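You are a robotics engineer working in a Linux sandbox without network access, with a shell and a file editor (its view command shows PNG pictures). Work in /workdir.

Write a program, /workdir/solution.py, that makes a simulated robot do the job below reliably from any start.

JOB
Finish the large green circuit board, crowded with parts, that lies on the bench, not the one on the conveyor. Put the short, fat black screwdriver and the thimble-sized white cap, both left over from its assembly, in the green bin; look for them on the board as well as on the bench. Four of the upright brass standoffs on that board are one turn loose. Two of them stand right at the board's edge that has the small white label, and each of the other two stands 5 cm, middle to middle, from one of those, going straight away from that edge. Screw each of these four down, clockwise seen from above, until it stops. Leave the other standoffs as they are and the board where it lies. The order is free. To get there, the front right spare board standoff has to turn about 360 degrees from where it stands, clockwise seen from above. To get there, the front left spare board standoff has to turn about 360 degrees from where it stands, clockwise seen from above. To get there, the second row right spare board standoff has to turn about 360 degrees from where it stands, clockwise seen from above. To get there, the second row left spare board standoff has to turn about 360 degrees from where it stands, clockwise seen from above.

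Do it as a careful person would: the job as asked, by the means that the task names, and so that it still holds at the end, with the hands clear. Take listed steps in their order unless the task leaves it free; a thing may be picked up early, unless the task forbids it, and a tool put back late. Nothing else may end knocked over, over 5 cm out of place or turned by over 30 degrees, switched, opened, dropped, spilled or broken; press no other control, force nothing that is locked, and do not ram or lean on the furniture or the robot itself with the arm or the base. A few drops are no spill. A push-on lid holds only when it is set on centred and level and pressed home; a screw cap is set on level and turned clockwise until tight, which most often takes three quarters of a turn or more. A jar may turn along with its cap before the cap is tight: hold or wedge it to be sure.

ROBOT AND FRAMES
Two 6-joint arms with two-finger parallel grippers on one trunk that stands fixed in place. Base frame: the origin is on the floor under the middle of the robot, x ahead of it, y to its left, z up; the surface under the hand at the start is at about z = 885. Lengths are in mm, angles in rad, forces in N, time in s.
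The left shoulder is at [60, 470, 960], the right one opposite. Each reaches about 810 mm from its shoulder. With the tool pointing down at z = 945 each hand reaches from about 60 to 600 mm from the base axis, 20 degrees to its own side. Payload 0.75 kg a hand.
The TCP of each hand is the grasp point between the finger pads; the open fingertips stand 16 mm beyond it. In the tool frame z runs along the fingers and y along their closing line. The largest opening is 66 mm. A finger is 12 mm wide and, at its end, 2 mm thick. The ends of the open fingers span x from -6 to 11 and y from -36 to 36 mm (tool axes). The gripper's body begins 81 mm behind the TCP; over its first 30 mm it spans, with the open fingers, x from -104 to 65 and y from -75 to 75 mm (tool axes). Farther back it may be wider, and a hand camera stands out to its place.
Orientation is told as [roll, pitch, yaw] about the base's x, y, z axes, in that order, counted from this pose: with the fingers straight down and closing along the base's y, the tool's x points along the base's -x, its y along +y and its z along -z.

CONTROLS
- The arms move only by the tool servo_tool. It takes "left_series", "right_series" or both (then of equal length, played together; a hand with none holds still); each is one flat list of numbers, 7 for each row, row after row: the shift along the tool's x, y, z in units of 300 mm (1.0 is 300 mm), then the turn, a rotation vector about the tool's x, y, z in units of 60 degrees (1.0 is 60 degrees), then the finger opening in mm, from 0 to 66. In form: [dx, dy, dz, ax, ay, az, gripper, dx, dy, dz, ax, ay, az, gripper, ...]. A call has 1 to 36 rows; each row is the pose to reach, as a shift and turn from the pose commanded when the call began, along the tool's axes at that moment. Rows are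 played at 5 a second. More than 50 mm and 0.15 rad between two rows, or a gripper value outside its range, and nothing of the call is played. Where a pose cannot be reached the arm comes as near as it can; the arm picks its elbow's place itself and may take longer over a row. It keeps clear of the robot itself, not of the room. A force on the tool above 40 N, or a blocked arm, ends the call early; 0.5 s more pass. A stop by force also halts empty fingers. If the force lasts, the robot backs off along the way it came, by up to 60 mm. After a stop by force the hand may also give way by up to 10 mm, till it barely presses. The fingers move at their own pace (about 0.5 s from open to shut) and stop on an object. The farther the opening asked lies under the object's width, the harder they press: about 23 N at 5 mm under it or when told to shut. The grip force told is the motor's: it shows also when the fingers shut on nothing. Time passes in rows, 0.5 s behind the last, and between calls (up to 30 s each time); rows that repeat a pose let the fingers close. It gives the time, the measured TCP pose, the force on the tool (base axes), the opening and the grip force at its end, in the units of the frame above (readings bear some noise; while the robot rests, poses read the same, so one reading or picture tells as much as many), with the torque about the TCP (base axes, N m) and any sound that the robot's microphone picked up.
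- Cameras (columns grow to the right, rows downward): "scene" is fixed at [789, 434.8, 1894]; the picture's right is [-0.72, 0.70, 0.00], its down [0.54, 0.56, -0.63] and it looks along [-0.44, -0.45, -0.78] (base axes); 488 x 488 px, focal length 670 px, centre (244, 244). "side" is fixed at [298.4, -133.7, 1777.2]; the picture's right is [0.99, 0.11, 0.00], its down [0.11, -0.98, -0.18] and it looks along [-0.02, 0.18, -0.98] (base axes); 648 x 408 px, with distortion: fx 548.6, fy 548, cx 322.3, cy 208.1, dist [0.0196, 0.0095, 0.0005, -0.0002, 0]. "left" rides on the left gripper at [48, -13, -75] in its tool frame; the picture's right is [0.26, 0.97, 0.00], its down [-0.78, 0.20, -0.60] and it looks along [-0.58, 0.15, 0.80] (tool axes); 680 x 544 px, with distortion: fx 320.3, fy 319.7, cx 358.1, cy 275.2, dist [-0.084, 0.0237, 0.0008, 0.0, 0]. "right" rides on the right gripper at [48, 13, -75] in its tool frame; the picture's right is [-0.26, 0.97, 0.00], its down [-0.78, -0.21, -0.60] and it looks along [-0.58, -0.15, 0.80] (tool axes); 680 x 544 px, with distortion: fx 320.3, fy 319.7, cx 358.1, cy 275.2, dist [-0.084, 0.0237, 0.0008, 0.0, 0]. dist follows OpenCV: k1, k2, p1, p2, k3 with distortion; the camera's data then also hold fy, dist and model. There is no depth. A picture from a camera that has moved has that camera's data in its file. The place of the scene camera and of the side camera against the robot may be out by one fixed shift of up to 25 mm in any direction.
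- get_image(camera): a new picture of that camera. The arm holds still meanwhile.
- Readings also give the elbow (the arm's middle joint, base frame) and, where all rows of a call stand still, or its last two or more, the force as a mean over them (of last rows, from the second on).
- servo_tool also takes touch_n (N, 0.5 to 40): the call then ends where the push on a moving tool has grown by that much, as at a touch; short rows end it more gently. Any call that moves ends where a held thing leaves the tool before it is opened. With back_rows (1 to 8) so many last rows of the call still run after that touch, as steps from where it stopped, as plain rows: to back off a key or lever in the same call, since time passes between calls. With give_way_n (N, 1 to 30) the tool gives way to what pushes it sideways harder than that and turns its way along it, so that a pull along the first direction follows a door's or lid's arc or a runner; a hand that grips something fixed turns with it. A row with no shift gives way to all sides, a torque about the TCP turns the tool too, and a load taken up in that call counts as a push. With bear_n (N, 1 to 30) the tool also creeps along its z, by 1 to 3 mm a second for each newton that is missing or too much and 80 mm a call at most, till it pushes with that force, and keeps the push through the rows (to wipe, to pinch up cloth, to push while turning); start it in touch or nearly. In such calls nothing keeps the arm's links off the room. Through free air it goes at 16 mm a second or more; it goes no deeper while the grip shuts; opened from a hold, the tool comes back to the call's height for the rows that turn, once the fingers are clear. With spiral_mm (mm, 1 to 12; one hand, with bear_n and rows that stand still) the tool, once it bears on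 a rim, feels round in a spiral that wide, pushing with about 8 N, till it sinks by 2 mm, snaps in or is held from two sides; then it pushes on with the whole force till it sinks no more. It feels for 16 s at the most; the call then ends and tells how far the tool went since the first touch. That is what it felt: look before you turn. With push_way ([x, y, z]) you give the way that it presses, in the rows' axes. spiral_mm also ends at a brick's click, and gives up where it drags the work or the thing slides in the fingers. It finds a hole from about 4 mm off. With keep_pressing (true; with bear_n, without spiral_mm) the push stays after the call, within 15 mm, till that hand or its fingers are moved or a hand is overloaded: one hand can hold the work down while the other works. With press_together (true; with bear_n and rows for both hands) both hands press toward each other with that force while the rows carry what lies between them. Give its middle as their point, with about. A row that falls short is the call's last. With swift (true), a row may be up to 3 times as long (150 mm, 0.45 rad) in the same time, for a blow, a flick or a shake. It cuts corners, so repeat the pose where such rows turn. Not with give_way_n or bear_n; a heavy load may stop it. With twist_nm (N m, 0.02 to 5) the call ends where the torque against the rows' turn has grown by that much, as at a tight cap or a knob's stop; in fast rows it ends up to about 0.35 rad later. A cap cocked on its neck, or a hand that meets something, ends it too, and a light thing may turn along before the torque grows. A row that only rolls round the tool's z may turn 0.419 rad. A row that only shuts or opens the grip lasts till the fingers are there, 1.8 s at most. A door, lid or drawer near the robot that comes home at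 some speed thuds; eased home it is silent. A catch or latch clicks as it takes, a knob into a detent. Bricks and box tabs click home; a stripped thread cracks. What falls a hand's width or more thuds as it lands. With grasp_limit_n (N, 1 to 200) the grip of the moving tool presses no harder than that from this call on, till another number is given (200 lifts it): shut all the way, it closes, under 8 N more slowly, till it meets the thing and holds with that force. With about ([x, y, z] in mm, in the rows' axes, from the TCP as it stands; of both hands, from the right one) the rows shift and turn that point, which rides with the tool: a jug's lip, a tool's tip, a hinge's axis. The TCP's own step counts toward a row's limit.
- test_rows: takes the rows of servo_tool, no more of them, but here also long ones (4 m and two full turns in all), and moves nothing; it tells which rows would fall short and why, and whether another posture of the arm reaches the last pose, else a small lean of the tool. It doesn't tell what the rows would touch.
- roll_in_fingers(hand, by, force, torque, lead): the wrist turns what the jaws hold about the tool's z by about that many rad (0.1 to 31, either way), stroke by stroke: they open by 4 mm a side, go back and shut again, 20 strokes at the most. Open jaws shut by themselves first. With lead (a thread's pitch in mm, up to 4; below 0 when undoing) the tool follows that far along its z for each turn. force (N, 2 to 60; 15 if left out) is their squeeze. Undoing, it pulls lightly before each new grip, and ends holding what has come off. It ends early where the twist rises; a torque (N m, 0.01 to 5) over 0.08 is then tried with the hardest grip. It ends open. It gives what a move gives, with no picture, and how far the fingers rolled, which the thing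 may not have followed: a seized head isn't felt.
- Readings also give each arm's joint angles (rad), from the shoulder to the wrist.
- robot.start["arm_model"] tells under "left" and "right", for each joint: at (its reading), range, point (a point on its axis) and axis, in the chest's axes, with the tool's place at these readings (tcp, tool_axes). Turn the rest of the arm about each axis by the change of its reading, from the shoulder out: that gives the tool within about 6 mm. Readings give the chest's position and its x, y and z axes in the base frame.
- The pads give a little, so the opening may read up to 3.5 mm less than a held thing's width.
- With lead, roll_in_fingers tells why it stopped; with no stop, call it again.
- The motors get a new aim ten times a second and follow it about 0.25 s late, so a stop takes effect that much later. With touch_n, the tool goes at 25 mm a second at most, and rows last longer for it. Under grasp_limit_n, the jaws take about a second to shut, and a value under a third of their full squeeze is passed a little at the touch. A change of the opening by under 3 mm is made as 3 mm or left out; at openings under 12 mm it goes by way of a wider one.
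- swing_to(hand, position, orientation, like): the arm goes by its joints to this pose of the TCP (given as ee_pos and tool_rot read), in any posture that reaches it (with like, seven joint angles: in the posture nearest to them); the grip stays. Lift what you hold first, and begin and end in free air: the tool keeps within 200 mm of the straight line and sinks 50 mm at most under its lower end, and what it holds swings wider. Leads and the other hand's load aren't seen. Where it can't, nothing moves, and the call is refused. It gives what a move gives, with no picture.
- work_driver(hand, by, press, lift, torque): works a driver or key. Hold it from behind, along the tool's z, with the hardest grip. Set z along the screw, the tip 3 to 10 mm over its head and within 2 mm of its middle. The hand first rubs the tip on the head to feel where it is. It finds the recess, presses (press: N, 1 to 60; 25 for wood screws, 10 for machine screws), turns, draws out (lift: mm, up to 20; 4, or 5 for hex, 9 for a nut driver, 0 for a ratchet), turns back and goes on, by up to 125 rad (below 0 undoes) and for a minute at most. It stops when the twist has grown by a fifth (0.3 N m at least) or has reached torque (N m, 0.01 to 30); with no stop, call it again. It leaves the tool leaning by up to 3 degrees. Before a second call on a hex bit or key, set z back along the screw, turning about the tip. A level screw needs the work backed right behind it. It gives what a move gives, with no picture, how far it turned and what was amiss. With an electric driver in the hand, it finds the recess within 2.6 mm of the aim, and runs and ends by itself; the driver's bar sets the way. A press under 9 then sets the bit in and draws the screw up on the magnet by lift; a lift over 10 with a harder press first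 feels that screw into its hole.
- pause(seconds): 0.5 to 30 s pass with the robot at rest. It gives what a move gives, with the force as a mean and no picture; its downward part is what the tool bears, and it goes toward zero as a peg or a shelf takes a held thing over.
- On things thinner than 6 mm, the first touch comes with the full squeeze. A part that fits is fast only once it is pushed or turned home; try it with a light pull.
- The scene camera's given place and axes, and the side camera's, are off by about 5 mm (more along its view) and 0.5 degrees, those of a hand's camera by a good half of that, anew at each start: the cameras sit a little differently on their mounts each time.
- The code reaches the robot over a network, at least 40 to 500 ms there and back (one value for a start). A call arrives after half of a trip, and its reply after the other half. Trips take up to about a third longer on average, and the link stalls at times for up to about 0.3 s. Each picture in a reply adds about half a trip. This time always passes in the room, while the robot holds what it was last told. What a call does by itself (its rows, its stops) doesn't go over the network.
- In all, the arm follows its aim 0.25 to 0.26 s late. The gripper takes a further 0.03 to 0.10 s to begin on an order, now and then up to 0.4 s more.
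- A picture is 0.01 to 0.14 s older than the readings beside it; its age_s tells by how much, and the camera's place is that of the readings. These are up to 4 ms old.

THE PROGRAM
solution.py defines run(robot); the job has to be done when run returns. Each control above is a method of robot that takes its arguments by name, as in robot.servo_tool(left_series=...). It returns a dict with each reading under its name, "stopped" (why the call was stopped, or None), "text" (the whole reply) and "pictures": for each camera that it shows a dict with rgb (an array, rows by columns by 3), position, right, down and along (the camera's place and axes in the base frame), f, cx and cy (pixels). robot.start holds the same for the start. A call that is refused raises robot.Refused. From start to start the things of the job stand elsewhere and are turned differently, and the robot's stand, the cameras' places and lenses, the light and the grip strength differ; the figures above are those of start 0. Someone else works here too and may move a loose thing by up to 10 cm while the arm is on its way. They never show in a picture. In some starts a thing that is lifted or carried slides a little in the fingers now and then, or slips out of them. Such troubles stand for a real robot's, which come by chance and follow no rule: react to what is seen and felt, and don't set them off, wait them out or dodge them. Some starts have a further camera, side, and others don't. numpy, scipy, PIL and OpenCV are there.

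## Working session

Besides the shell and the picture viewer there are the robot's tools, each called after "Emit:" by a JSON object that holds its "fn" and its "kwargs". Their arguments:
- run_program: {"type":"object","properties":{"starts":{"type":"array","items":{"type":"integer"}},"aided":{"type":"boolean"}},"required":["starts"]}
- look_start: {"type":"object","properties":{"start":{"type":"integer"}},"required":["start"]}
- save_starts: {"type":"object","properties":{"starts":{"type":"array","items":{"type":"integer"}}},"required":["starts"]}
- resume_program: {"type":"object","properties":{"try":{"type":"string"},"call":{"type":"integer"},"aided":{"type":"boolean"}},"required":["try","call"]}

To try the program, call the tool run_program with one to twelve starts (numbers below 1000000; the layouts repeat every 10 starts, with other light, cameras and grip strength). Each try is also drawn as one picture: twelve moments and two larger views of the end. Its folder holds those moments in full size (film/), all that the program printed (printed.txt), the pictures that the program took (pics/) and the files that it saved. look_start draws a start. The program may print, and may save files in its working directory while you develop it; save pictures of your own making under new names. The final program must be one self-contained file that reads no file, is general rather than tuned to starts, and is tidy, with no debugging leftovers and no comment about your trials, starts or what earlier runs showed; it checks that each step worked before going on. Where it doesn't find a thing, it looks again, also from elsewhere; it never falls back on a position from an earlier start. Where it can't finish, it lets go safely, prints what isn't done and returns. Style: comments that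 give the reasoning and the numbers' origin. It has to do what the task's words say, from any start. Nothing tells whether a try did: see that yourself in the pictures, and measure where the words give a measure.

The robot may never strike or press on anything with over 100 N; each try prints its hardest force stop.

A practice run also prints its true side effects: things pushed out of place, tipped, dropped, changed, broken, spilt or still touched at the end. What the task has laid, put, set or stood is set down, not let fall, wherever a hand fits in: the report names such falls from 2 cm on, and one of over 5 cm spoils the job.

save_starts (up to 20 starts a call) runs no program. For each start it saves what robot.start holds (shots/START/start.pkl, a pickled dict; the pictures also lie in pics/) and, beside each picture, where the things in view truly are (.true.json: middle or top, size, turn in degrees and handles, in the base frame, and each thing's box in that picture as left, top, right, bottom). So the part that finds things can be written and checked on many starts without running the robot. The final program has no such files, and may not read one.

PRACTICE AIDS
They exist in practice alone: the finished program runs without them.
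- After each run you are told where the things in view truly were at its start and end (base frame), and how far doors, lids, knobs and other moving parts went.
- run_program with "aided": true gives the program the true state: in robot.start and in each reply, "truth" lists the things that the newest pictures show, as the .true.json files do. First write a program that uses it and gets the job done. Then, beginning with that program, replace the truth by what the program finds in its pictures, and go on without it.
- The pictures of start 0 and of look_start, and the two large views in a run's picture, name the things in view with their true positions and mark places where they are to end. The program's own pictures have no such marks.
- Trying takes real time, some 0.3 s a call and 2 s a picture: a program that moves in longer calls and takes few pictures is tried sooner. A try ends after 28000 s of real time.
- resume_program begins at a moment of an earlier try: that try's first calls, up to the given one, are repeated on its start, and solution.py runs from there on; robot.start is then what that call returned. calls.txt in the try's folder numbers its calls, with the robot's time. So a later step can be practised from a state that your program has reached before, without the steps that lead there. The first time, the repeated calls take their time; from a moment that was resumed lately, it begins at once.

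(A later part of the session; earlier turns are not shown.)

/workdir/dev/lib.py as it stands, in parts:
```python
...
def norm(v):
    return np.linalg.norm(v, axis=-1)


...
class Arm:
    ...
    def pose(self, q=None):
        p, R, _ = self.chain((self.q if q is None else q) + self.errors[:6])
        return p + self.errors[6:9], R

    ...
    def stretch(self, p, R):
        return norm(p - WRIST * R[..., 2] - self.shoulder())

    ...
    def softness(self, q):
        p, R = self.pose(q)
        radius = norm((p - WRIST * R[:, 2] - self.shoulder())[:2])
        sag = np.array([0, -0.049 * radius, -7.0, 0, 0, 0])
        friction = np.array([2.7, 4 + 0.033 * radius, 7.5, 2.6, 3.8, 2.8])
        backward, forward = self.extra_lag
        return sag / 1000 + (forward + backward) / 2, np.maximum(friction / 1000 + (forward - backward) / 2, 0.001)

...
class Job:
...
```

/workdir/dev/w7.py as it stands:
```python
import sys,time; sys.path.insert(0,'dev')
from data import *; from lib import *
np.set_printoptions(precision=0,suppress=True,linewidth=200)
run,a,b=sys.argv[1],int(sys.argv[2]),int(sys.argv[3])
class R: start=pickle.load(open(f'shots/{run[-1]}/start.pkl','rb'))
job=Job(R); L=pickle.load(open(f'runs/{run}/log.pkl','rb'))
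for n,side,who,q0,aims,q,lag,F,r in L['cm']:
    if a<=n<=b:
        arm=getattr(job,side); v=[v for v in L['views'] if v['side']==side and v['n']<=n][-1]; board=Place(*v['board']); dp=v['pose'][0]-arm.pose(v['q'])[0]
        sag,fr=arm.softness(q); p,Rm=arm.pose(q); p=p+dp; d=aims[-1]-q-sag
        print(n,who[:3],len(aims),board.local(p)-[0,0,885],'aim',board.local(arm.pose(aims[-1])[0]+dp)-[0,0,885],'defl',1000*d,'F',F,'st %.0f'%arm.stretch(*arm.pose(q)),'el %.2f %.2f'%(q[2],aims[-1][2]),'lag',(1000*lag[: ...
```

Emit:
{"fn": "run_program", "kwargs": {"starts": [40,41,42,43,44,45], "aided": true}}

```text
start 40: the program ran to its end; ended at 575 s after 366 calls; force stops 1, the hardest at 40 N; side effects: none; picture: runs/016_start40/film.png
truly, at the start (base frame, mm): stubby screwdriver middle [460.0, 70.0, 903.0], turned -90.0 degrees; green pass bin top [353.0, -125.0, 888.0], turned 13.0 degrees; front right spare board standoff middle [311.0, -8.0, 903.0], turned to 1080.0 degrees (shut 0.0, open 1440.0); front left spare board standoff middle [314.0, 147.0, 903.0], turned to 1080.0 degrees (shut 0.0, open 1440.0); second row right spare board standoff middle [364.0, -6.0, 903.0], turned to 1080.0 degrees (shut 0.0, open 1440.0); second row left spare board standoff middle [364.0, 152.0, 903.0], turned to 1080.0 degrees (shut 0.0, open 1440.0); white dust cap middle [493.0, -75.0, 894.0], turned 72.0 degrees; green pass bin middle [354.0, -125.0, 907.0], turned 13.0 degrees; second row middle spare board standoff middle [341.0, 64.0, 902.0], turned to 1440.0 degrees (shut 0.0, open 1440.0); third row left spare board standoff middle [414.0, 150.0, 902.0], turned to 1440.0 degrees (shut 0.0, open 1440.0); third row right spare board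 standoff middle [418.0, 64.0, 902.0], turned to 1440.0 degrees (shut 0.0, open 1440.0); left edge near spare board standoff middle [406.0, 208.0, 902.0], turned to 1440.0 degrees (shut 0.0, open 1440.0); spare circuit board middle [430.0, 100.0, 902.0], turned -90.0 degrees; left edge far spare board standoff middle [447.0, 208.0, 902.0], turned to 1440.0 degrees (shut 0.0, open 1440.0); rear left spare board standoff middle [529.0, 143.0, 902.0], turned to 1440.0 degrees (shut 0.0, open 1440.0); rear right spare board standoff middle [532.0, -8.0, 902.0], turned to 1440.0 degrees (shut 0.0, open 1440.0)
truly, at the end (base frame, mm): stubby screwdriver middle [327.0, -134.0, 904.0], turned -164.0 degrees; green pass bin top [353.0, -125.0, 888.0], turned 13.0 degrees; front right spare board standoff middle [311.0, -9.0, 902.0], turned to 1440.0 degrees (shut 0.0, open 1440.0); front left spare board standoff middle [313.0, 145.0, 902.0], turned to 1440.0 degrees (shut 0.0, open 1440.0); second row right spare board standoff middle [364.0, -7.0, 902.0], turned to 1440.0 degrees (shut 0.0, open 1440.0); second row left spare board standoff middle [363.0, 151.0, 902.0], turned to 1440.0 degrees (shut 0.0, open 1440.0); white dust cap middle [398.0, -116.0, 897.0], turned -143.0 degrees; left edge near spare board standoff middle [405.0, 207.0, 902.0], turned to 1440.0 degrees (shut 0.0, open 1440.0); green pass bin middle [355.0, -125.0, 907.0], turned 13.0 degrees; third row left spare board standoff middle [414.0, 149.0, 902.0], turned to 1440.0 degrees (shut 0.0, open 1440.0); second row middle spare board standoff middle [341.0, 63.0, 902.0], turned to 1440.0 degrees (shut 0.0, open 1440.0); spare circuit board middle [429.0, 99.0, 902.0], turned -90.0 degrees;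 third row right spare board standoff middle [418.0, 63.0, 902.0], turned to 1440.0 degrees (shut 0.0, open 1440.0); rear left spare board standoff middle [528.0, 143.0, 902.0], turned to 1440.0 degrees (shut 0.0, open 1440.0); amber standoff driver middle [623.0, 380.0, 913.0], turned -180.0 degrees; driver spindle middle [605.0, 495.0, 916.0], slid to -0.0 (shut 0.0, open 8.0)
truly, parts that move: front right spare board standoff turns from 0 (shut) to 1440 (open) degrees: 1080 at the start, 1080 to 1440 on the way, 1440 at the end; front left spare board standoff turns from 0 (shut) to 1440 (open) degrees: 1080 at the start, 1080 to 1440 on the way, 1440 at the end; second row right spare board standoff turns from 0 (shut) to 1440 (open) degrees: 1080 at the start, 1080 to 1440 on the way, 1440 at the end; second row left spare board standoff turns from 0 (shut) to 1440 (open) degrees: 1080 at the start, 1079.9 to 1440 on the way, 1440 at the end; second row middle spare board standoff turns from 0 (shut) to 1440 (open) degrees: 1440 at the start, 1440 to 1440 on the way, 1440 at the end; third row left spare board standoff turns from 0 (shut) to 1440 (open) degrees: 1440 at the start, 1440 to 1440 on the way, 1440 at the end; third row right spare board standoff turns from 0 (shut) to 1440 (open) degrees: 1440 at the start, 1440 to 1440 on the way, 1440 at the end; left edge near spare board standoff turns from 0 (shut) to 1440 (open) degrees: 1440 at the start, 1440 to 1440 on the way, 1440 at the end
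cal 31; cal 37; front right 1440.0 0.99; second row right 1440.0 0.62 0.96; front left 1440.0 0.94; second row left 1440.0 0.68 0.86 0.78 0.82 0.87;    relay ('2.43', array([455.1, -46.3, 915.9]))
   STOP call 292 stopped in row 2 (right hand): the force on the tool passed its limit at 40 N (the readings are from after the
   TROUBLE the right arm was stopped in row 2 (right hand): the force on the tool passed its limit at 40 N (the readings are from after the stop); the commanded pose is now the measured one
   relay ('2.51', array([454.5, -45.6, 918.6]))
   ease pick right 317 [ 0.6 -0.4  2.8] pitch 42
   bin_spot w35 ('0.87', array([1.9, 0.1]), 'pitch 24 tilt 18')
   mv driver 335 -132 963 t 18;   mv driver 327 -134 904 t 0;   bin_spot w17 ('0.12', array([41.9,  0. ]), 'pitch 6 tilt 3')
   mv st cap 397 -117 950 t 3;   mv st cap 398 -116 897 t 0;the second row left standoff was turned well past one turn, but its stop could not be seen
cpu 30

start 41: the program ran to its end; ended at 785 s after 442 calls; force stops 0; side effects: none; picture: runs/016_start41/film.png
truly, at the start (base frame, mm): stubby screwdriver middle [410.0, 120.0, 903.0], turned -90.0 degrees; green pass bin top [376.0, -181.0, 888.0], turned 87.0 degrees; front right spare board standoff middle [261.0, 42.0, 903.0], turned to 1080.0 degrees (shut 0.0, open 1440.0); front left spare board standoff middle [264.0, 197.0, 903.0], turned to 1080.0 degrees (shut 0.0, open 1440.0); second row right spare board standoff middle [314.0, 44.0, 903.0], turned to 1080.0 degrees (shut 0.0, open 1440.0); second row left spare board standoff middle [314.0, 202.0, 903.0], turned to 1080.0 degrees (shut 0.0, open 1440.0); white dust cap middle [429.0, 8.0, 894.0], turned 172.0 degrees; third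 row left spare board standoff middle [364.0, 200.0, 902.0], turned to 1440.0 degrees (shut 0.0, open 1440.0); left edge near spare board standoff middle [356.0, 258.0, 902.0], turned to 1440.0 degrees (shut 0.0, open 1440.0); second row middle spare board standoff middle [291.0, 114.0, 902.0], turned to 1440.0 degrees (shut 0.0, open 1440.0); spare circuit board middle [380.0, 150.0, 902.0], turned -90.0 degrees; third row right spare board standoff middle [368.0, 114.0, 902.0], turned to 1440.0 degrees (shut 0.0, open 1440.0); left edge far spare board standoff middle [397.0, 258.0, 902.0], turned to 1440.0 degrees (shut 0.0, open 1440.0); green pass bin middle [376.0, -180.0, 907.0], turned 87.0 degrees; rear left spare board standoff middle [479.0, 193.0, 902.0], turned to 1440.0 degrees (shut 0.0, open 1440.0); rear right spare board standoff middle [482.0, 42.0, 902.0], turned to 1440.0 degrees (shut 0.0, open 1440.0)
truly, at the end (base frame, mm): stubby screwdriver middle [376.0, -163.0, 904.0], turned -91.0 degrees; green pass bin top [376.0, -181.0, 888.0], turned 87.0 degrees; front right spare board standoff middle [260.0, 47.0, 902.0], turned to 1440.0 degrees (shut 0.0, open 1440.0); front left spare board standoff middle [266.0, 202.0, 902.0], turned to 1440.0 degrees (shut 0.0, open 1440.0); second row right spare board standoff middle [313.0, 48.0, 902.0], turned to 1440.0 degrees (shut 0.0, open 1440.0); second row left spare board standoff middle [316.0, 206.0, 902.0], turned to 1440.0 degrees (shut 0.0, open 1440.0); white dust cap middle [372.0, -232.0, 897.0], turned 35.0 degrees; left edge near spare board standoff middle [359.0, 261.0, 902.0], turned to 1440.0 degrees (shut 0.0, open 1440.0); third row left spare board standoff middle [366.0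, 203.0, 902.0], turned to 1440.0 degrees (shut 0.0, open 1440.0); green pass bin middle [376.0, -180.0, 907.0], turned 87.0 degrees; spare circuit board middle [381.0, 153.0, 902.0], turned -91.0 degrees; second row middle spare board standoff middle [291.0, 118.0, 902.0], turned to 1440.0 degrees (shut 0.0, open 1440.0); third row right spare board standoff middle [368.0, 117.0, 902.0], turned to 1440.0 degrees (shut 0.0, open 1440.0); rear left spare board standoff middle [481.0, 194.0, 902.0], turned to 1440.0 degrees (shut 0.0, open 1440.0); amber standoff driver middle [573.0, 430.0, 913.0], turned 180.0 degrees; driver spindle middle [555.0, 544.0, 916.0], slid to -0.0 (shut 0.0, open 8.0)
truly, parts that move: front right spare board standoff turns from 0 (shut) to 1440 (open) degrees: 1080 at the start, 1080 to 1440 on the way, 1440 at the end; front left spare board standoff turns from 0 (shut) to 1440 (open) degrees: 1080 at the start, 1079.9 to 1440 on the way, 1440 at the end; second row right spare board standoff turns from 0 (shut) to 1440 (open) degrees: 1080 at the start, 1080 to 1440 on the way, 1440 at the end; second row left spare board standoff turns from 0 (shut) to 1440 (open) degrees: 1080 at the start, 1079.9 to 1440 on the way, 1440 at the end; third row left spare board standoff turns from 0 (shut) to 1440 (open) degrees: 1440 at the start, 1440 to 1440 on the way, 1440 at the end; left edge near spare board standoff turns from 0 (shut) to 1440 (open) degrees: 1440 at the start, 1440 to 1440 on the way, 1440 at the end; second row middle spare board standoff turns from 0 (shut) to 1440 (open) degrees: 1440 at the start, 1440 to 1440 on the way, 1440 at the end; third row right spare board standoff turns from 0 (shut) to 1440 (open) degrees: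 1440 at the start, 1440 to 1440 on the way, 1440 at the end
cal 27; cal 26; cal 28; cal 31; front right 1080.0;    TROUBLE the standoff was not where it should be
cal 33; cal 26; front right 1080.0;    TROUBLE the standoff was not where it should be
cal 28; cal 25; front right 1080.0;    TROUBLE the standoff was not where it should be
front right 1440.0 0.98; second row right 1440.0 0.92; front left 1440.0 0.97; second row left 1440.0 0.92;    none bin 353   none screwdriver 356   relay ('0.00', array([286.6, -35.1, 911. ]))
   relay ('0.00', array([286.7, -35. , 910.5]))
   mv driver 283 -40 901 t 0;   bin_spot w33 ('0.26', array([38.4,  0. ]), 'pitch 0 tilt 0')
   mv driver 378 -163 958 t 1;   mv driver 376 -163 904 t 0;   bin_spot w17 ('0.19', array([-51.4,   0. ]), 'pitch 15 tilt 0')
   mv st cap 372 -233 951 t 1;   mv st cap 372 -232 897 t 0;All four standoffs are tight; the screwdriver and the cap are in the bin.
cpu 48

start 42: the program ran to its end; ended at 572 s after 336 calls; force stops 0; side effects: none; picture: runs/016_start42/film.png
truly, at the start (base frame, mm): stubby screwdriver middle [460.0, 70.0, 903.0], turned -90.0 degrees; green pass bin top [384.0, -114.0, 888.0], turned -92.0 degrees; front right spare board standoff middle [311.0, -8.0, 903.0], turned to 1080.0 degrees (shut 0.0, open 1440.0); front left spare board standoff middle [314.0, 147.0, 903.0], turned to 1080.0 degrees (shut 0.0, open 1440.0); second row right spare board standoff middle [364.0, -6.0, 903.0], turned to 1080.0 degrees (shut 0.0, open 1440.0); second row left spare board standoff middle [364.0, 152.0, 903.0], turned to 1080.0 degrees (shut 0.0, open 1440.0); white dust cap middle [523.0, -93.0, 894.0], turned 19.0 degrees; left edge near spare board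 standoff middle [406.0, 208.0, 902.0], turned to 1440.0 degrees (shut 0.0, open 1440.0); third row left spare board standoff middle [414.0, 150.0, 902.0], turned to 1440.0 degrees (shut 0.0, open 1440.0); green pass bin middle [384.0, -116.0, 907.0], turned -92.0 degrees; second row middle spare board standoff middle [341.0, 64.0, 902.0], turned to 1440.0 degrees (shut 0.0, open 1440.0); left edge far spare board standoff middle [447.0, 208.0, 902.0], turned to 1440.0 degrees (shut 0.0, open 1440.0); spare circuit board middle [430.0, 100.0, 902.0], turned -90.0 degrees; third row right spare board standoff middle [418.0, 64.0, 902.0], turned to 1440.0 degrees (shut 0.0, open 1440.0); rear left spare board standoff middle [529.0, 143.0, 902.0], turned to 1440.0 degrees (shut 0.0, open 1440.0); rear right spare board standoff middle [532.0, -8.0, 902.0], turned to 1440.0 degrees (shut 0.0, open 1440.0)
truly, at the end (base frame, mm): stubby screwdriver middle [383.0, -120.0, 904.0], turned 89.0 degrees; green pass bin top [384.0, -114.0, 888.0], turned -92.0 degrees; front right spare board standoff middle [311.0, -6.0, 902.0], turned to 1440.0 degrees (shut 0.0, open 1440.0); front left spare board standoff middle [315.0, 148.0, 902.0], turned to 1440.0 degrees (shut 0.0, open 1440.0); second row right spare board standoff middle [364.0, -5.0, 902.0], turned to 1440.0 degrees (shut 0.0, open 1440.0); second row left spare board standoff middle [365.0, 153.0, 902.0], turned to 1440.0 degrees (shut 0.0, open 1440.0); white dust cap middle [410.0, -80.0, 897.0], turned -27.0 degrees; left edge near spare board standoff middle [407.0, 208.0, 902.0], turned to 1440.0 degrees (shut 0.0, open 1440.0); left edge far spare board standoff middle [448.0, 208.0, 902.0], turned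 to 1440.0 degrees (shut 0.0, open 1440.0); green pass bin middle [384.0, -116.0, 907.0], turned -92.0 degrees; third row left spare board standoff middle [415.0, 150.0, 902.0], turned to 1440.0 degrees (shut 0.0, open 1440.0); second row middle spare board standoff middle [341.0, 65.0, 902.0], turned to 1440.0 degrees (shut 0.0, open 1440.0); spare circuit board middle [430.0, 100.0, 902.0], turned -90.0 degrees; third row right spare board standoff middle [418.0, 64.0, 902.0], turned to 1440.0 degrees (shut 0.0, open 1440.0); amber standoff driver middle [623.0, 380.0, 913.0], turned 180.0 degrees; rear left spare board standoff middle [530.0, 143.0, 902.0], turned to 1440.0 degrees (shut 0.0, open 1440.0)
truly, parts that move: front right spare board standoff turns from 0 (shut) to 1440 (open) degrees: 1080 at the start, 1080 to 1440 on the way, 1440 at the end; front left spare board standoff turns from 0 (shut) to 1440 (open) degrees: 1080 at the start, 1080 to 1440 on the way, 1440 at the end; second row right spare board standoff turns from 0 (shut) to 1440 (open) degrees: 1080 at the start, 1080 to 1440 on the way, 1440 at the end; second row left spare board standoff turns from 0 (shut) to 1440 (open) degrees: 1080 at the start, 1080 to 1440 on the way, 1440 at the end; left edge near spare board standoff turns from 0 (shut) to 1440 (open) degrees: 1440 at the start, 1440 to 1440 on the way, 1440 at the end; third row left spare board standoff turns from 0 (shut) to 1440 (open) degrees: 1440 at the start, 1440 to 1440 on the way, 1440 at the end; second row middle spare board standoff turns from 0 (shut) to 1440 (open) degrees: 1440 at the start, 1440 to 1440 on the way, 1440 at the end; left edge far spare board standoff turns from 0 (shut) to 1440 (open) degrees: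 1440 at the start, 1440 to 1440 on the way, 1440 at the end
cal 32; cal 38; front right 1440.0 0.99;    ease stroke right 96 [-0.4  0.8  2.4] pitch 0
second row right 1440.0 0.95; front left 1440.0 0.89; second row left 1440.0 0.77 0.84 0.93;    none bin 269   relay ('2.75', array([301.9, -69.6, 910.7]))
   ease pick right 285 [0.3 1.5 3.5] pitch 39
   bin_spot w34 ('0.68', array([35.2,  0.1]), 'pitch 24 tilt 16')
   mv driver 383 -130 968 t 17;   mv driver 383 -120 904 t 0;   bin_spot w17 ('0.19', array([-36.,  25.]), 'pitch 12 tilt 0')
   mv st cap 409 -81 951 t 1;   mv st cap 410 -80 897 t 0;All four standoffs are tight; the screwdriver and the cap are in the bin.
cpu 26

start 43: the program ran to its end; ended at 502 s after 303 calls; force stops 0; side effects: none; picture: runs/016_start43/film.png
truly, at the start (base frame, mm): stubby screwdriver middle [410.0, 20.0, 903.0], turned -90.0 degrees; green pass bin top [282.0, -257.0, 888.0], turned 111.0 degrees; front right spare board standoff middle [261.0, -58.0, 903.0], turned to 1080.0 degrees (shut 0.0, open 1440.0); front left spare board standoff middle [264.0, 97.0, 903.0], turned to 1080.0 degrees (shut 0.0, open 1440.0); second row right spare board standoff middle [314.0, -56.0, 903.0], turned to 1080.0 degrees (shut 0.0, open 1440.0); second row left spare board standoff middle [314.0, 102.0, 903.0], turned to 1080.0 degrees (shut 0.0, open 1440.0); white dust cap middle [472.0, -130.0, 894.0], turned 65.0 degrees; second row middle spare board standoff middle [291.0, 14.0, 902.0], turned to 1440.0 degrees (shut 0.0, open 1440.0); third row left spare board standoff middle [364.0, 100.0, 902.0], turned to 1440.0 degrees (shut 0.0, open 1440.0); left edge near spare board standoff middle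 [356.0, 158.0, 902.0], turned to 1440.0 degrees (shut 0.0, open 1440.0); third row right spare board standoff middle [368.0, 14.0, 902.0], turned to 1440.0 degrees (shut 0.0, open 1440.0); spare circuit board middle [380.0, 50.0, 902.0], turned -90.0 degrees; left edge far spare board standoff middle [397.0, 158.0, 902.0], turned to 1440.0 degrees (shut 0.0, open 1440.0); green pass bin middle [281.0, -256.0, 907.0], turned 111.0 degrees; rear left spare board standoff middle [479.0, 93.0, 902.0], turned to 1440.0 degrees (shut 0.0, open 1440.0); rear right spare board standoff middle [482.0, -58.0, 902.0], turned to 1440.0 degrees (shut 0.0, open 1440.0)
truly, at the end (base frame, mm): stubby screwdriver middle [291.0, -279.0, 904.0], turned -65.0 degrees; green pass bin top [282.0, -257.0, 888.0], turned 111.0 degrees; front right spare board standoff middle [259.0, -55.0, 902.0], turned to 1440.0 degrees (shut 0.0, open 1440.0); front left spare board standoff middle [264.0, 100.0, 902.0], turned to 1440.0 degrees (shut 0.0, open 1440.0); second row right spare board standoff middle [312.0, -54.0, 902.0], turned to 1440.0 degrees (shut 0.0, open 1440.0); second row left spare board standoff middle [314.0, 104.0, 902.0], turned to 1440.0 degrees (shut 0.0, open 1440.0); white dust cap middle [265.0, -217.0, 897.0], turned -48.0 degrees; green pass bin middle [281.0, -256.0, 907.0], turned 111.0 degrees; left edge near spare board standoff middle [357.0, 160.0, 902.0], turned to 1440.0 degrees (shut 0.0, open 1440.0); left edge far spare board standoff middle [398.0, 159.0, 902.0], turned to 1440.0 degrees (shut 0.0, open 1440.0); third row left spare board standoff middle [365.0, 102.0, 902.0], turned to 1440.0 degrees (shut 0.0, open 1440.0); amber standoff driver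 middle [573.0, 330.0, 913.0], turned 180.0 degrees; driver spindle middle [555.0, 444.0, 916.0], slid to -0.0 (shut 0.0, open 8.0); hexagon socket middle [555.0, 469.0, 916.0], turned to 0.0 degrees (shut 0.0, open 360.0); spare circuit board middle [379.0, 51.0, 902.0], turned -91.0 degrees; second row middle spare board standoff middle [290.0, 17.0, 902.0], turned to 1440.0 degrees (shut 0.0, open 1440.0)
truly, parts that move: front right spare board standoff turns from 0 (shut) to 1440 (open) degrees: 1080 at the start, 1080 to 1440 on the way, 1440 at the end; front left spare board standoff turns from 0 (shut) to 1440 (open) degrees: 1080 at the start, 1080 to 1440 on the way, 1440 at the end; second row right spare board standoff turns from 0 (shut) to 1440 (open) degrees: 1080 at the start, 1080 to 1440 on the way, 1440 at the end; second row left spare board standoff turns from 0 (shut) to 1440 (open) degrees: 1080 at the start, 1080 to 1440 on the way, 1440 at the end; second row middle spare board standoff turns from 0 (shut) to 1440 (open) degrees: 1440 at the start, 1440 to 1440 on the way, 1440 at the end; third row left spare board standoff turns from 0 (shut) to 1440 (open) degrees: 1440 at the start, 1440 to 1440 on the way, 1440 at the end; left edge near spare board standoff turns from 0 (shut) to 1440 (open) degrees: 1440 at the start, 1440 to 1440 on the way, 1440 at the end; third row right spare board standoff turns from 0 (shut) to 1440 (open) degrees: 1440 at the start, 1440 to 1440 on the way, 1440 at the end
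cal 32; cal 26; front right 1440.0 0.99; second row right 1440.0 0.98; front left 1440.0 0.99; second row left 1440.0 0.83 0.88;    none bin 238   bin_spot w34 ('0.47', array([1.1, 0.1]), 'pitch 9 tilt 12')
   mv driver 289 -275 963 t 12;   mv driver 291 -279 904 t 0;   ease pick right 286 [ 0.7 -0.4  5. ] pitch 0
   bin_spot w17 ('0.01', array([41.2, -0. ]), 'pitch 0 tilt 1')
   mv st cap 266 -216 948 t 0;   mv st cap 265 -217 897 t 0;All four standoffs are tight; the screwdriver and the cap are in the bin.
cpu 25

start 44: the program ran to its end; ended at 604 s after 370 calls; force stops 0; side effects: none; picture: runs/016_start44/film.png
truly, at the start (base frame, mm): stubby screwdriver middle [460.0, 120.0, 903.0], turned -90.0 degrees; green pass bin top [426.0, -162.0, 888.0], turned -156.0 degrees; front right spare board standoff middle [311.0, 42.0, 903.0], turned to 1080.0 degrees (shut 0.0, open 1440.0); front left spare board standoff middle [314.0, 197.0, 903.0], turned to 1080.0 degrees (shut 0.0, open 1440.0); second row right spare board standoff middle [364.0, 44.0, 903.0], turned to 1080.0 degrees (shut 0.0, open 1440.0); second row left spare board standoff middle [364.0, 202.0, 903.0], turned to 1080.0 degrees (shut 0.0, open 1440.0); white dust cap middle [478.0, 4.0, 894.0], turned -76.0 degrees; second row middle spare board standoff middle [341.0, 114.0, 902.0], turned to 1440.0 degrees (shut 0.0, open 1440.0); third row left spare board standoff middle [414.0, 200.0, 902.0], turned to 1440.0 degrees (shut 0.0, open 1440.0); left edge near spare board standoff middle [406.0, 258.0, 902.0], turned to 1440.0 degrees (shut 0.0, open 1440.0); spare circuit board middle [430.0, 150.0, 902.0], turned -90.0 degrees; third row right spare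 board standoff middle [418.0, 114.0, 902.0], turned to 1440.0 degrees (shut 0.0, open 1440.0); green pass bin middle [425.0, -163.0, 907.0], turned -156.0 degrees; left edge far spare board standoff middle [447.0, 258.0, 902.0], turned to 1440.0 degrees (shut 0.0, open 1440.0); rear left spare board standoff middle [529.0, 193.0, 902.0], turned to 1440.0 degrees (shut 0.0, open 1440.0); rear right spare board standoff middle [532.0, 42.0, 902.0], turned to 1440.0 degrees (shut 0.0, open 1440.0)
truly, at the end (base frame, mm): stubby screwdriver middle [442.0, -154.0, 904.0], turned -154.0 degrees; green pass bin top [426.0, -162.0, 888.0], turned -156.0 degrees; front right spare board standoff middle [311.0, 42.0, 902.0], turned to 1440.0 degrees (shut 0.0, open 1440.0); front left spare board standoff middle [314.0, 197.0, 902.0], turned to 1440.0 degrees (shut 0.0, open 1440.0); second row right spare board standoff middle [364.0, 44.0, 902.0], turned to 1440.0 degrees (shut 0.0, open 1440.0); second row left spare board standoff middle [364.0, 202.0, 902.0], turned to 1440.0 degrees (shut 0.0, open 1440.0); white dust cap middle [412.0, -195.0, 897.0], turned 162.0 degrees; left edge near spare board standoff middle [406.0, 258.0, 902.0], turned to 1440.0 degrees (shut 0.0, open 1440.0); left edge far spare board standoff middle [447.0, 258.0, 902.0], turned to 1440.0 degrees (shut 0.0, open 1440.0); third row left spare board standoff middle [414.0, 200.0, 902.0], turned to 1440.0 degrees (shut 0.0, open 1440.0); second row middle spare board standoff middle [341.0, 114.0, 902.0], turned to 1440.0 degrees (shut 0.0, open 1440.0); spare circuit board middle [430.0, 150.0, 902.0], turned -90.0 degrees; green pass bin middle [425.0, -163.0, 907.0], turned -156.0 degrees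; third row right spare board standoff middle [418.0, 114.0, 902.0], turned to 1440.0 degrees (shut 0.0, open 1440.0); rear left spare board standoff middle [529.0, 193.0, 902.0], turned to 1440.0 degrees (shut 0.0, open 1440.0); amber standoff driver middle [623.0, 430.0, 913.0], turned -180.0 degrees
truly, parts that move: front right spare board standoff turns from 0 (shut) to 1440 (open) degrees: 1080 at the start, 1080 to 1440 on the way, 1440 at the end; front left spare board standoff turns from 0 (shut) to 1440 (open) degrees: 1080 at the start, 1080 to 1440 on the way, 1440 at the end; second row right spare board standoff turns from 0 (shut) to 1440 (open) degrees: 1080 at the start, 1080 to 1440 on the way, 1440 at the end; second row left spare board standoff turns from 0 (shut) to 1440 (open) degrees: 1080 at the start, 1079.8 to 1440 on the way, 1440 at the end; second row middle spare board standoff turns from 0 (shut) to 1440 (open) degrees: 1440 at the start, 1440 to 1440 on the way, 1440 at the end; third row left spare board standoff turns from 0 (shut) to 1440 (open) degrees: 1440 at the start, 1440 to 1440 on the way, 1440 at the end; left edge near spare board standoff turns from 0 (shut) to 1440 (open) degrees: 1440 at the start, 1440 to 1440 on the way, 1440 at the end; third row right spare board standoff turns from 0 (shut) to 1440 (open) degrees: 1440 at the start, 1440 to 1440 on the way, 1440 at the end
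cal 31; cal 34; front right 1440.0 0.99;    ease stroke left 119 [ 0.1 -1.3  3.3] pitch 0
second row right 1440.0 0.97; front left 1440.0 0.99; second row left 1440.0 0.78 0.80 0.78 0.84 0.88;    none screwdriver 279   relay ('0.08', array([332.7, -21.8, 911.2]))
   mv driver 311 -35 901 t 0;   ease pick right 319 [1.  4.1 3.9] pitch 0
   bin_spot w35 ('0.25', array([-42.4,   0. ]), 'pitch 0 tilt 1')
   mv driver 443 -154 958 t 1;   mv driver 442 -154 904 t 0;   bin_spot w17 ('0.38', array([28. , 25.5]), 'pitch 9 tilt 12')
   mv st cap 411 -195 951 t 13;   mv st cap 412 -195 897 t 0;All four standoffs are tight; the screwdriver and the cap are in the bin.
cpu 30

start 45: the program ran to its end; ended at 780 s after 431 calls; force stops 7, the hardest at 40 N; side effects: none; picture: runs/016_start45/film.png
truly, at the start (base frame, mm): stubby screwdriver middle [410.0, 120.0, 903.0], turned -90.0 degrees; green pass bin top [338.0, -101.0, 888.0], turned -60.0 degrees; front right spare board standoff middle [261.0, 42.0, 903.0], turned to 1080.0 degrees (shut 0.0, open 1440.0); front left spare board standoff middle [264.0, 197.0, 903.0], turned to 1080.0 degrees (shut 0.0, open 1440.0); second row right spare board standoff middle [314.0, 44.0, 903.0], turned to 1080.0 degrees (shut 0.0, open 1440.0); second row left spare board standoff middle [314.0, 202.0, 903.0], turned to 1080.0 degrees (shut 0.0, open 1440.0); white dust cap middle [452.0, 3.0, 894.0], turned -89.0 degrees; green pass bin middle [339.0, -102.0, 907.0], turned -60.0 degrees; second row middle spare board standoff middle [291.0, 114.0, 902.0], turned to 1440.0 degrees (shut 0.0, open 1440.0); third row left spare board standoff middle [364.0, 200.0, 902.0], turned to 1440.0 degrees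 (shut 0.0, open 1440.0); left edge near spare board standoff middle [356.0, 258.0, 902.0], turned to 1440.0 degrees (shut 0.0, open 1440.0); third row right spare board standoff middle [368.0, 114.0, 902.0], turned to 1440.0 degrees (shut 0.0, open 1440.0); spare circuit board middle [380.0, 150.0, 902.0], turned -90.0 degrees; left edge far spare board standoff middle [397.0, 258.0, 902.0], turned to 1440.0 degrees (shut 0.0, open 1440.0); rear left spare board standoff middle [479.0, 193.0, 902.0], turned to 1440.0 degrees (shut 0.0, open 1440.0); rear right spare board standoff middle [482.0, 42.0, 902.0], turned to 1440.0 degrees (shut 0.0, open 1440.0)
truly, at the end (base frame, mm): stubby screwdriver middle [351.0, -123.0, 904.0], turned -59.0 degrees; green pass bin top [340.0, -100.0, 888.0], turned -60.0 degrees; front right spare board standoff middle [258.0, 49.0, 902.0], turned to 1440.0 degrees (shut 0.0, open 1440.0); front left spare board standoff middle [264.0, 204.0, 902.0], turned to 1440.0 degrees (shut 0.0, open 1440.0); second row right spare board standoff middle [311.0, 50.0, 902.0], turned to 1440.0 degrees (shut 0.0, open 1440.0); second row left spare board standoff middle [314.0, 208.0, 902.0], turned to 1440.0 degrees (shut 0.0, open 1440.0); white dust cap middle [317.0, -64.0, 897.0], turned 164.0 degrees; left edge near spare board standoff middle [357.0, 263.0, 902.0], turned to 1440.0 degrees (shut 0.0, open 1440.0); third row left spare board standoff middle [365.0, 205.0, 902.0], turned to 1440.0 degrees (shut 0.0, open 1440.0); left edge far spare board standoff middle [398.0, 262.0, 902.0], turned to 1440.0 degrees (shut 0.0, open 1440.0); second row middle spare board standoff middle [289.0, 120.0, 902.0], turned to 1440.0 degrees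 (shut 0.0, open 1440.0); spare circuit board middle [379.0, 154.0, 902.0], turned -91.0 degrees; third row right spare board standoff middle [366.0, 119.0, 902.0], turned to 1440.0 degrees (shut 0.0, open 1440.0); rear left spare board standoff middle [479.0, 196.0, 902.0], turned to 1440.0 degrees (shut 0.0, open 1440.0); green pass bin middle [340.0, -102.0, 907.0], turned -60.0 degrees; amber standoff driver middle [573.0, 430.0, 913.0], turned 180.0 degrees
truly, parts that move: front right spare board standoff turns from 0 (shut) to 1440 (open) degrees: 1080 at the start, 1080 to 1440 on the way, 1440 at the end; front left spare board standoff turns from 0 (shut) to 1440 (open) degrees: 1080 at the start, 1080 to 1440 on the way, 1440 at the end; second row right spare board standoff turns from 0 (shut) to 1440 (open) degrees: 1080 at the start, 1080 to 1440 on the way, 1440 at the end; second row left spare board standoff turns from 0 (shut) to 1440 (open) degrees: 1080 at the start, 1080 to 1440 on the way, 1440 at the end; second row middle spare board standoff turns from 0 (shut) to 1440 (open) degrees: 1440 at the start, 1440 to 1440 on the way, 1440 at the end; third row left spare board standoff turns from 0 (shut) to 1440 (open) degrees: 1440 at the start, 1440 to 1440 on the way, 1440 at the end; left edge near spare board standoff turns from 0 (shut) to 1440 (open) degrees: 1440 at the start, 1440 to 1440 on the way, 1440 at the end; third row right spare board standoff turns from 0 (shut) to 1440 (open) degrees: 1440 at the start, 1440 to 1440 on the way, 1440 at the end
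e stop); the commanded pose is now the measured one
   relay ('1.36', array([263.3,  24.5, 914. ]))
   STOP call 302 stopped in row 2 (right hand): the force on the tool passed its limit at 40 N (the readings are from after the
   TROUBLE the right arm was stopped in row 2 (right hand): the force on the tool passed its limit at 40 N (the readings are from after the stop); the commanded pose is now the measured one
   STOP call 305 stopped in row 2 (right hand): the force on the tool passed its limit at 40 N (the readings are from after the
   TROUBLE the right arm was stopped in row 2 (right hand): the force on the tool passed its limit at 40 N (the readings are from after the stop); the commanded pose is now the measured one
   relay ('1.41', array([407.5,  25.3, 916.3]))
   STOP call 323 stopped in row 4 (right hand): the force on the tool passed its limit at 40 N (the readings are from after the
   TROUBLE the right arm was stopped in row 4 (right hand): the force on the tool passed its limit at 40 N (the readings are from after the stop); the commanded pose is now the measured one
   relay ('1.42', array([263.3,  24.5, 911. ]))
   ease pick right 349 [0.3 0.3 6.3] pitch 42
   bin_spot w34 ('0.80', array([-3.9,  0.1]), 'pitch 21 tilt 21')
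   mv driver 344 -117 965 t 22;   mv driver 351 -123 904 t 0;   STOP call 372 stopped in row 2 (right hand): the force on the tool passed its limit at 40 N (the readings are from after the
   TROUBLE the right arm was stopped in row 2 (right hand): the force on the tool passed its limit at 40 N (the readings are from after the stop); the commanded pose is now the measured one
   STOP call 384 stopped in row 2 (right hand): the force on the tool passed its limit at 40 N (the readings are from after the
   TROUBLE the right arm was stopped in row 2 (right hand): the force on the tool passed its limit at 40 N (the readings are from after the stop); the commanded pose is now the measured one
   STOP call 395 stopped in row 2 (right hand): the force on the tool passed its limit at 40 N (the readings are from after the
   TROUBLE the right arm was stopped in row 2 (right hand): the force on the tool passed its limit at 40 N (the readings are from after the stop); the commanded pose is now the measured one
   bin_spot w17 ('0.13', array([-43.7,  -0. ]), 'pitch 15 tilt 0')
   mv st cap 317 -65 952 t 0;   mv st cap 317 -64 897 t 0;the second row left standoff was turned well past one turn, but its stop could not be seen
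cpu 69
```

```bash
cd /workdir && cat > dev/w16.py <<'E'
import sys,glob; sys.path.insert(0,'dev')
from data import *; from lib import *
np.set_printoptions(precision=0,suppress=True,linewidth=200)
rows=[]
for d in sorted(glob.glob('runs/01[2369]_start*')):
    run=d[5:]
    class R: start=pickle.load(open(f'shots/{run[-1]}/start.pkl','rb'))
    job=Job(R); L=pickle.load(open(f'{d}/log.pkl','rb'))
    for n,side,who,q0,aims,q,lag,F,r in L['cm']:
        arm=getattr(job,side); st=arm.stretch(*arm.pose(q)); rows.append((st,norm(F)))
        if r and 'force' in r: print(run,n,who,'st %.0f->%.0f aim %.0f'%(arm.stretch(*arm.pose(q0)),st,arm.stretch(*arm.pose(aims[-1]))),'z %.0f'%(arm.pose(q0)[0][2]-885),'dq',1000*(aims[-1]-q0))
rows=np.array(rows)
for a in range(540,605,5):
    m=(rows[:,0]>=a)&(rows[:,0]<a+5)
    if m.any(): print(a,m.sum(),np.percentile(rows[m,1],[50,90,100]),end='; ')
E
python dev/w16.py; echo; python dev/w7.py 016_start43 279 287; python dev/w7.py 016_start44 312 320
```

```text
013_start30 277 follow st 578->578 aim 576 z 48 dq [ 32.  64.  23.   4.  15. -26.]
016_start40 292 follow st 595->594 aim 594 z 33 dq [ -3. -58.  18.  11. -16.  -3.]
016_start45 284 follow st 601->596 aim 595 z 85 dq [ -6. -83. 129.  25. -88. -41.]
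016_start45 302 follow st 599->596 aim 596 z 88 dq [  6. -59.  72.  -4. -65.  16.]
016_start45 305 follow st 599->599 aim 600 z 95 dq [  1. -49. -21.  -6.  14.  10.]
016_start45 323 follow st 601->596 aim 593 z 80 dq [  -3.  -56.  158.   36. -106.  -55.]
016_start45 372 follow st 599->593 aim 593 z 98 dq [ -1. -79. 103.  -8. -97.  -1.]
016_start45 384 follow st 600->594 aim 593 z 97 dq [  -3.  -86.  134.   -1. -102.    2.]
016_start45 395 follow st 601->594 aim 592 z 98 dq [  -2.  -91.  172.    4. -128.    7.]
540 50 [10. 22. 24.]; 545 123 [10. 24. 28.]; 550 250 [ 9. 22. 30.]; 555 117 [10. 26. 29.]; 560 170 [20. 27. 31.]; 565 247 [14. 27. 33.]; 570 127 [19. 30. 33.]; 575 142 [14. 33. 37.]; 580 110 [17. 34. 37.]; 585 62 [31. 38. 39.]; 590 73 [32. 38. 40.]; 595 57 [31. 36. 40.]; 600 20 [29. 34. 35.]; 
279 fol 2 [  96. -178.   53.] aim [  95. -178.   78.] defl [  1. -29.  21.  -0. -11.   7.] F [22. 19.  4.] st 565 el 0.93 0.94 lag [  2.  12. -10.  10.] None
280 fol 4 [  94. -179.   31.] aim [  95. -178.   35.] defl [-0. 21.  3.  2.  0.  5.] F [6. 4. 6.] st 556 el 1.01 1.01 lag [ -3.  12. -10.  11.] None
281 fol 2 [  95. -178.   22.] aim [  97. -176.   28.] defl [-1. 20.  1.  3. -3. -5.] F [-5. -4.  3.] st 556 el 1.01 1.01 lag [-3. 12. -5.  3.] None
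282 fol 2 [  94. -178.   17.] aim [  96. -177.   22.] defl [-0. 21.  0.  0.  0.  2.] F [5. 3. 6.] st 554 el 1.03 1.02 lag [-3. 12. -4.  3.] None
283 fol 2 [  94. -179.   17.] aim [  97. -177.   23.] defl [-0. 23. -8. -3.  5.  6.] F [-7. -6.  2.] st 554 el 1.03 1.02 lag [-3. 12. -2. -2.] None
284 fol 2 [  95. -179.   16.] aim [  98. -177.   25.] defl [ -1.  20. -10.  -3.   4.   6.] F [-18. -15.  -3.] st 554 el 1.03 1.01 lag [-3.  6. -0. -2.] None
285 fol 2 [  96. -179.   24.] aim [ 100. -175.   52.] defl [  0. -13. -14.   1.   5.   2.] F [10.  9. -2.] st 554 el 1.03 1.00 lag [-3.  2. -1. -2.] None
286 rel 1 [  97. -178.   25.] aim [  98. -176.   41.] defl [ 2.  2. -3. -1.  4.  4.] F [14. 11.  3.] st 554 el 1.03 1.02 lag [ 3. -3. -1. -2.] None
287 fin 2 [  96. -179.   23.] aim [  98. -176.   41.] defl [ 1.  1. -6.  2.  4.  3.] F [7. 7. 1.] st 554 el 1.03 1.02 lag [ 3. -3. -1. -2.] None
312 fin 2 [-113. -168.   67.] aim [-112. -167.   74.] defl [-1. 17. -2.  1.  5. -1.] F [ -8. -10.  -2.] st 557 el 1.01 1.00 lag [  2. -15.   8.  -4.] None
313 fol 2 [-113. -168.   58.] aim [-113. -166.   83.] defl [  3. -23.   9.  -1.  -8.   2.] F [14. 23.  3.] st 551 el 1.05 1.05 lag [  2. -15.   8.  -4.] None
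314 fol 5 [-113. -167.   27.] aim [-114. -166.   31.] defl [  4.  12.  18.  -0. -14.  -5.] F [3. 3. 6.] st 545 el 1.10 1.11 lag [ -0. -15.   8.  -1.] None
315 fol 3 [-114. -167.   19.] aim [-113. -164.   43.] defl [  2. -20.   5.   3.  -1.  -1.] F [13. 21.  1.] st 538 el 1.15 1.15 lag [ -0. -15.  -1.   4.] None
316 fol 2 [-110. -163.   27.] aim [-108. -160.   34.] defl [-0. 23. -9.  0.  5.  7.] F [-11. -18.  -4.] st 542 el 1.12 1.11 lag [  1. -15.  -1.   1.] None
317 fol 3 [-113. -168.   20.] aim [-114. -166.   23.] defl [ 4. 21.  4. -1.  1.  3.] F [3. 3. 5.] st 539 el 1.14 1.14 lag [ 1. -8.  1.  1.] None
318 fol 2 [-111. -163.   26.] aim [-109. -158.   53.] defl [  1. -20.  -5.   1.  -3.  -7.] F [-0. -1. -7.] st 541 el 1.13 1.11 lag [ 1. -8.  0. -1.] None
319 rel 1 [-111. -162.   26.] aim [-110. -160.   42.] defl [ 1.  0. -0.  1.  3. -2.] F [ 9. 14.  2.] st 542 el 1.12 1.12 lag [ 1. -3.  0. -1.] None
320 fin 2 [-111. -162.   26.] aim [-110. -160.   42.] defl [ 1.  1. -1.  2.  3. -2.] F [ 1.  2. -0.] st 542 el 1.13 1.12 lag [ 1. -3.  0. -1.] None
```

```bash
cd /workdir && cat > dev/w17.py <<'E'
import sys,glob; sys.path.insert(0,'dev')
from data import *; from lib import *
rows=[]
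for k,d in enumerate(sorted(glob.glob(sys.argv[1]))):
    run=d[5:]
    class R: start=pickle.load(open(f'shots/{run[-1]}/start.pkl','rb'))
    job=Job(R); L=pickle.load(open(f'{d}/log.pkl','rb'))
    for n,side,who,q0,aims,q,lag,F,r in L['cm']:
        if who not in('follow',) or r: continue
        arm=getattr(job,side); sag,fr=arm.softness(q); z=arm.pose(q)[0][2]-885; st=arm.stretch(*arm.pose(q))
        prev=aims[-3] if len(aims)>2 else q0
        for j in range(5):
            dq=q[j]-q0[j]; way=np.sign(aims[-1][j]-q[j]-sag[j])
            if abs(dq)>0.0015 and np.sign(dq)==way: rows.append((2*k+(side=='left'),j,way,abs(dq),1000*((aims[-1][j]-q[j]-sag[j])*way-fr[j]),st,z))
rows=np.array(rows)
for j in range(5):
  for w in(-1,1):
    print('j',j,'w',w,end=': ')
    for a,b in((0,.008),(.008,.025),(.025,.1),(.1,9)):
        m=(rows[:,1]==j)&(rows[:,2]==w)&(rows[:,3]>=a)&(rows[:,3]<b)&(rows[:,5]<580); x=rows[m]
        res=np.concatenate([x[x[:,0]==g,4]-np.median(x[x[:,0]==g,4]) for g in set(x[:,0])]) if len(x) else [0]
        print('n%3d %5.1f sd %4.1f in %4.1f |'%(len(x),np.median(x[:,4]),np.std(x[:,4]),np.std(res)),end=' ')
    print()
E
python dev/w17.py 'runs/01[26]_start*'
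```

```text
j 0 w -1: n124  -0.3 sd  1.6 in  1.5 | n 14   0.0 sd  2.0 in  0.8 | n 41   0.3 sd  2.4 in  1.8 | n124   1.3 sd  2.5 in  2.2 | 
j 0 w 1: n140  -0.4 sd  1.8 in  1.6 | n 31   0.1 sd  1.6 in  1.4 | n 65   0.1 sd  1.6 in  1.4 | n116   0.4 sd  1.9 in  1.8 | 
j 1 w -1: n109  -0.3 sd  6.0 in  4.8 | n 69   0.2 sd  5.0 in  3.4 | n 61   1.0 sd  5.7 in  2.8 | n177  -0.3 sd  9.5 in  7.5 | 
j 1 w 1: n210  -1.2 sd  4.5 in  4.4 | n144  -1.0 sd  5.5 in  3.8 | n 93  -1.8 sd  5.2 in  4.9 | n171  -0.6 sd  7.5 in  6.2 | 
j 2 w -1: n 57  -1.5 sd  4.2 in  3.7 | n 36  -1.6 sd  6.3 in  3.7 | n131  -0.4 sd  4.4 in  3.9 | n184  -0.1 sd  6.1 in  5.7 | 
j 2 w 1: n126   1.2 sd  5.2 in  4.4 | n211   0.1 sd  4.9 in  4.4 | n135  -0.1 sd  5.7 in  5.1 | n170   1.5 sd  4.1 in  3.7 | 
j 3 w -1: n133  -1.5 sd  1.8 in  1.6 | n 16  -1.0 sd  3.6 in  1.3 | n  9   0.2 sd  5.3 in  3.4 | n 15   3.3 sd  3.6 in  2.4 | 
j 3 w 1: n194  -1.0 sd  1.5 in  1.4 | n 29   0.0 sd  2.5 in  2.1 | n 14   0.6 sd  3.7 in  2.6 | n 10   2.5 sd  2.6 in  1.0 | 
j 4 w -1: n 79   1.2 sd  3.9 in  3.2 | n192   1.1 sd  3.3 in  3.1 | n137   2.0 sd  3.8 in  3.5 | n142   1.9 sd  3.6 in  3.4 | 
j 4 w 1: n 52   0.1 sd  2.8 in  2.3 | n 23   1.8 sd  4.4 in  2.2 | n110   1.0 sd  3.0 in  2.6 | n188   1.2 sd  4.4 in  4.0 | 
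```

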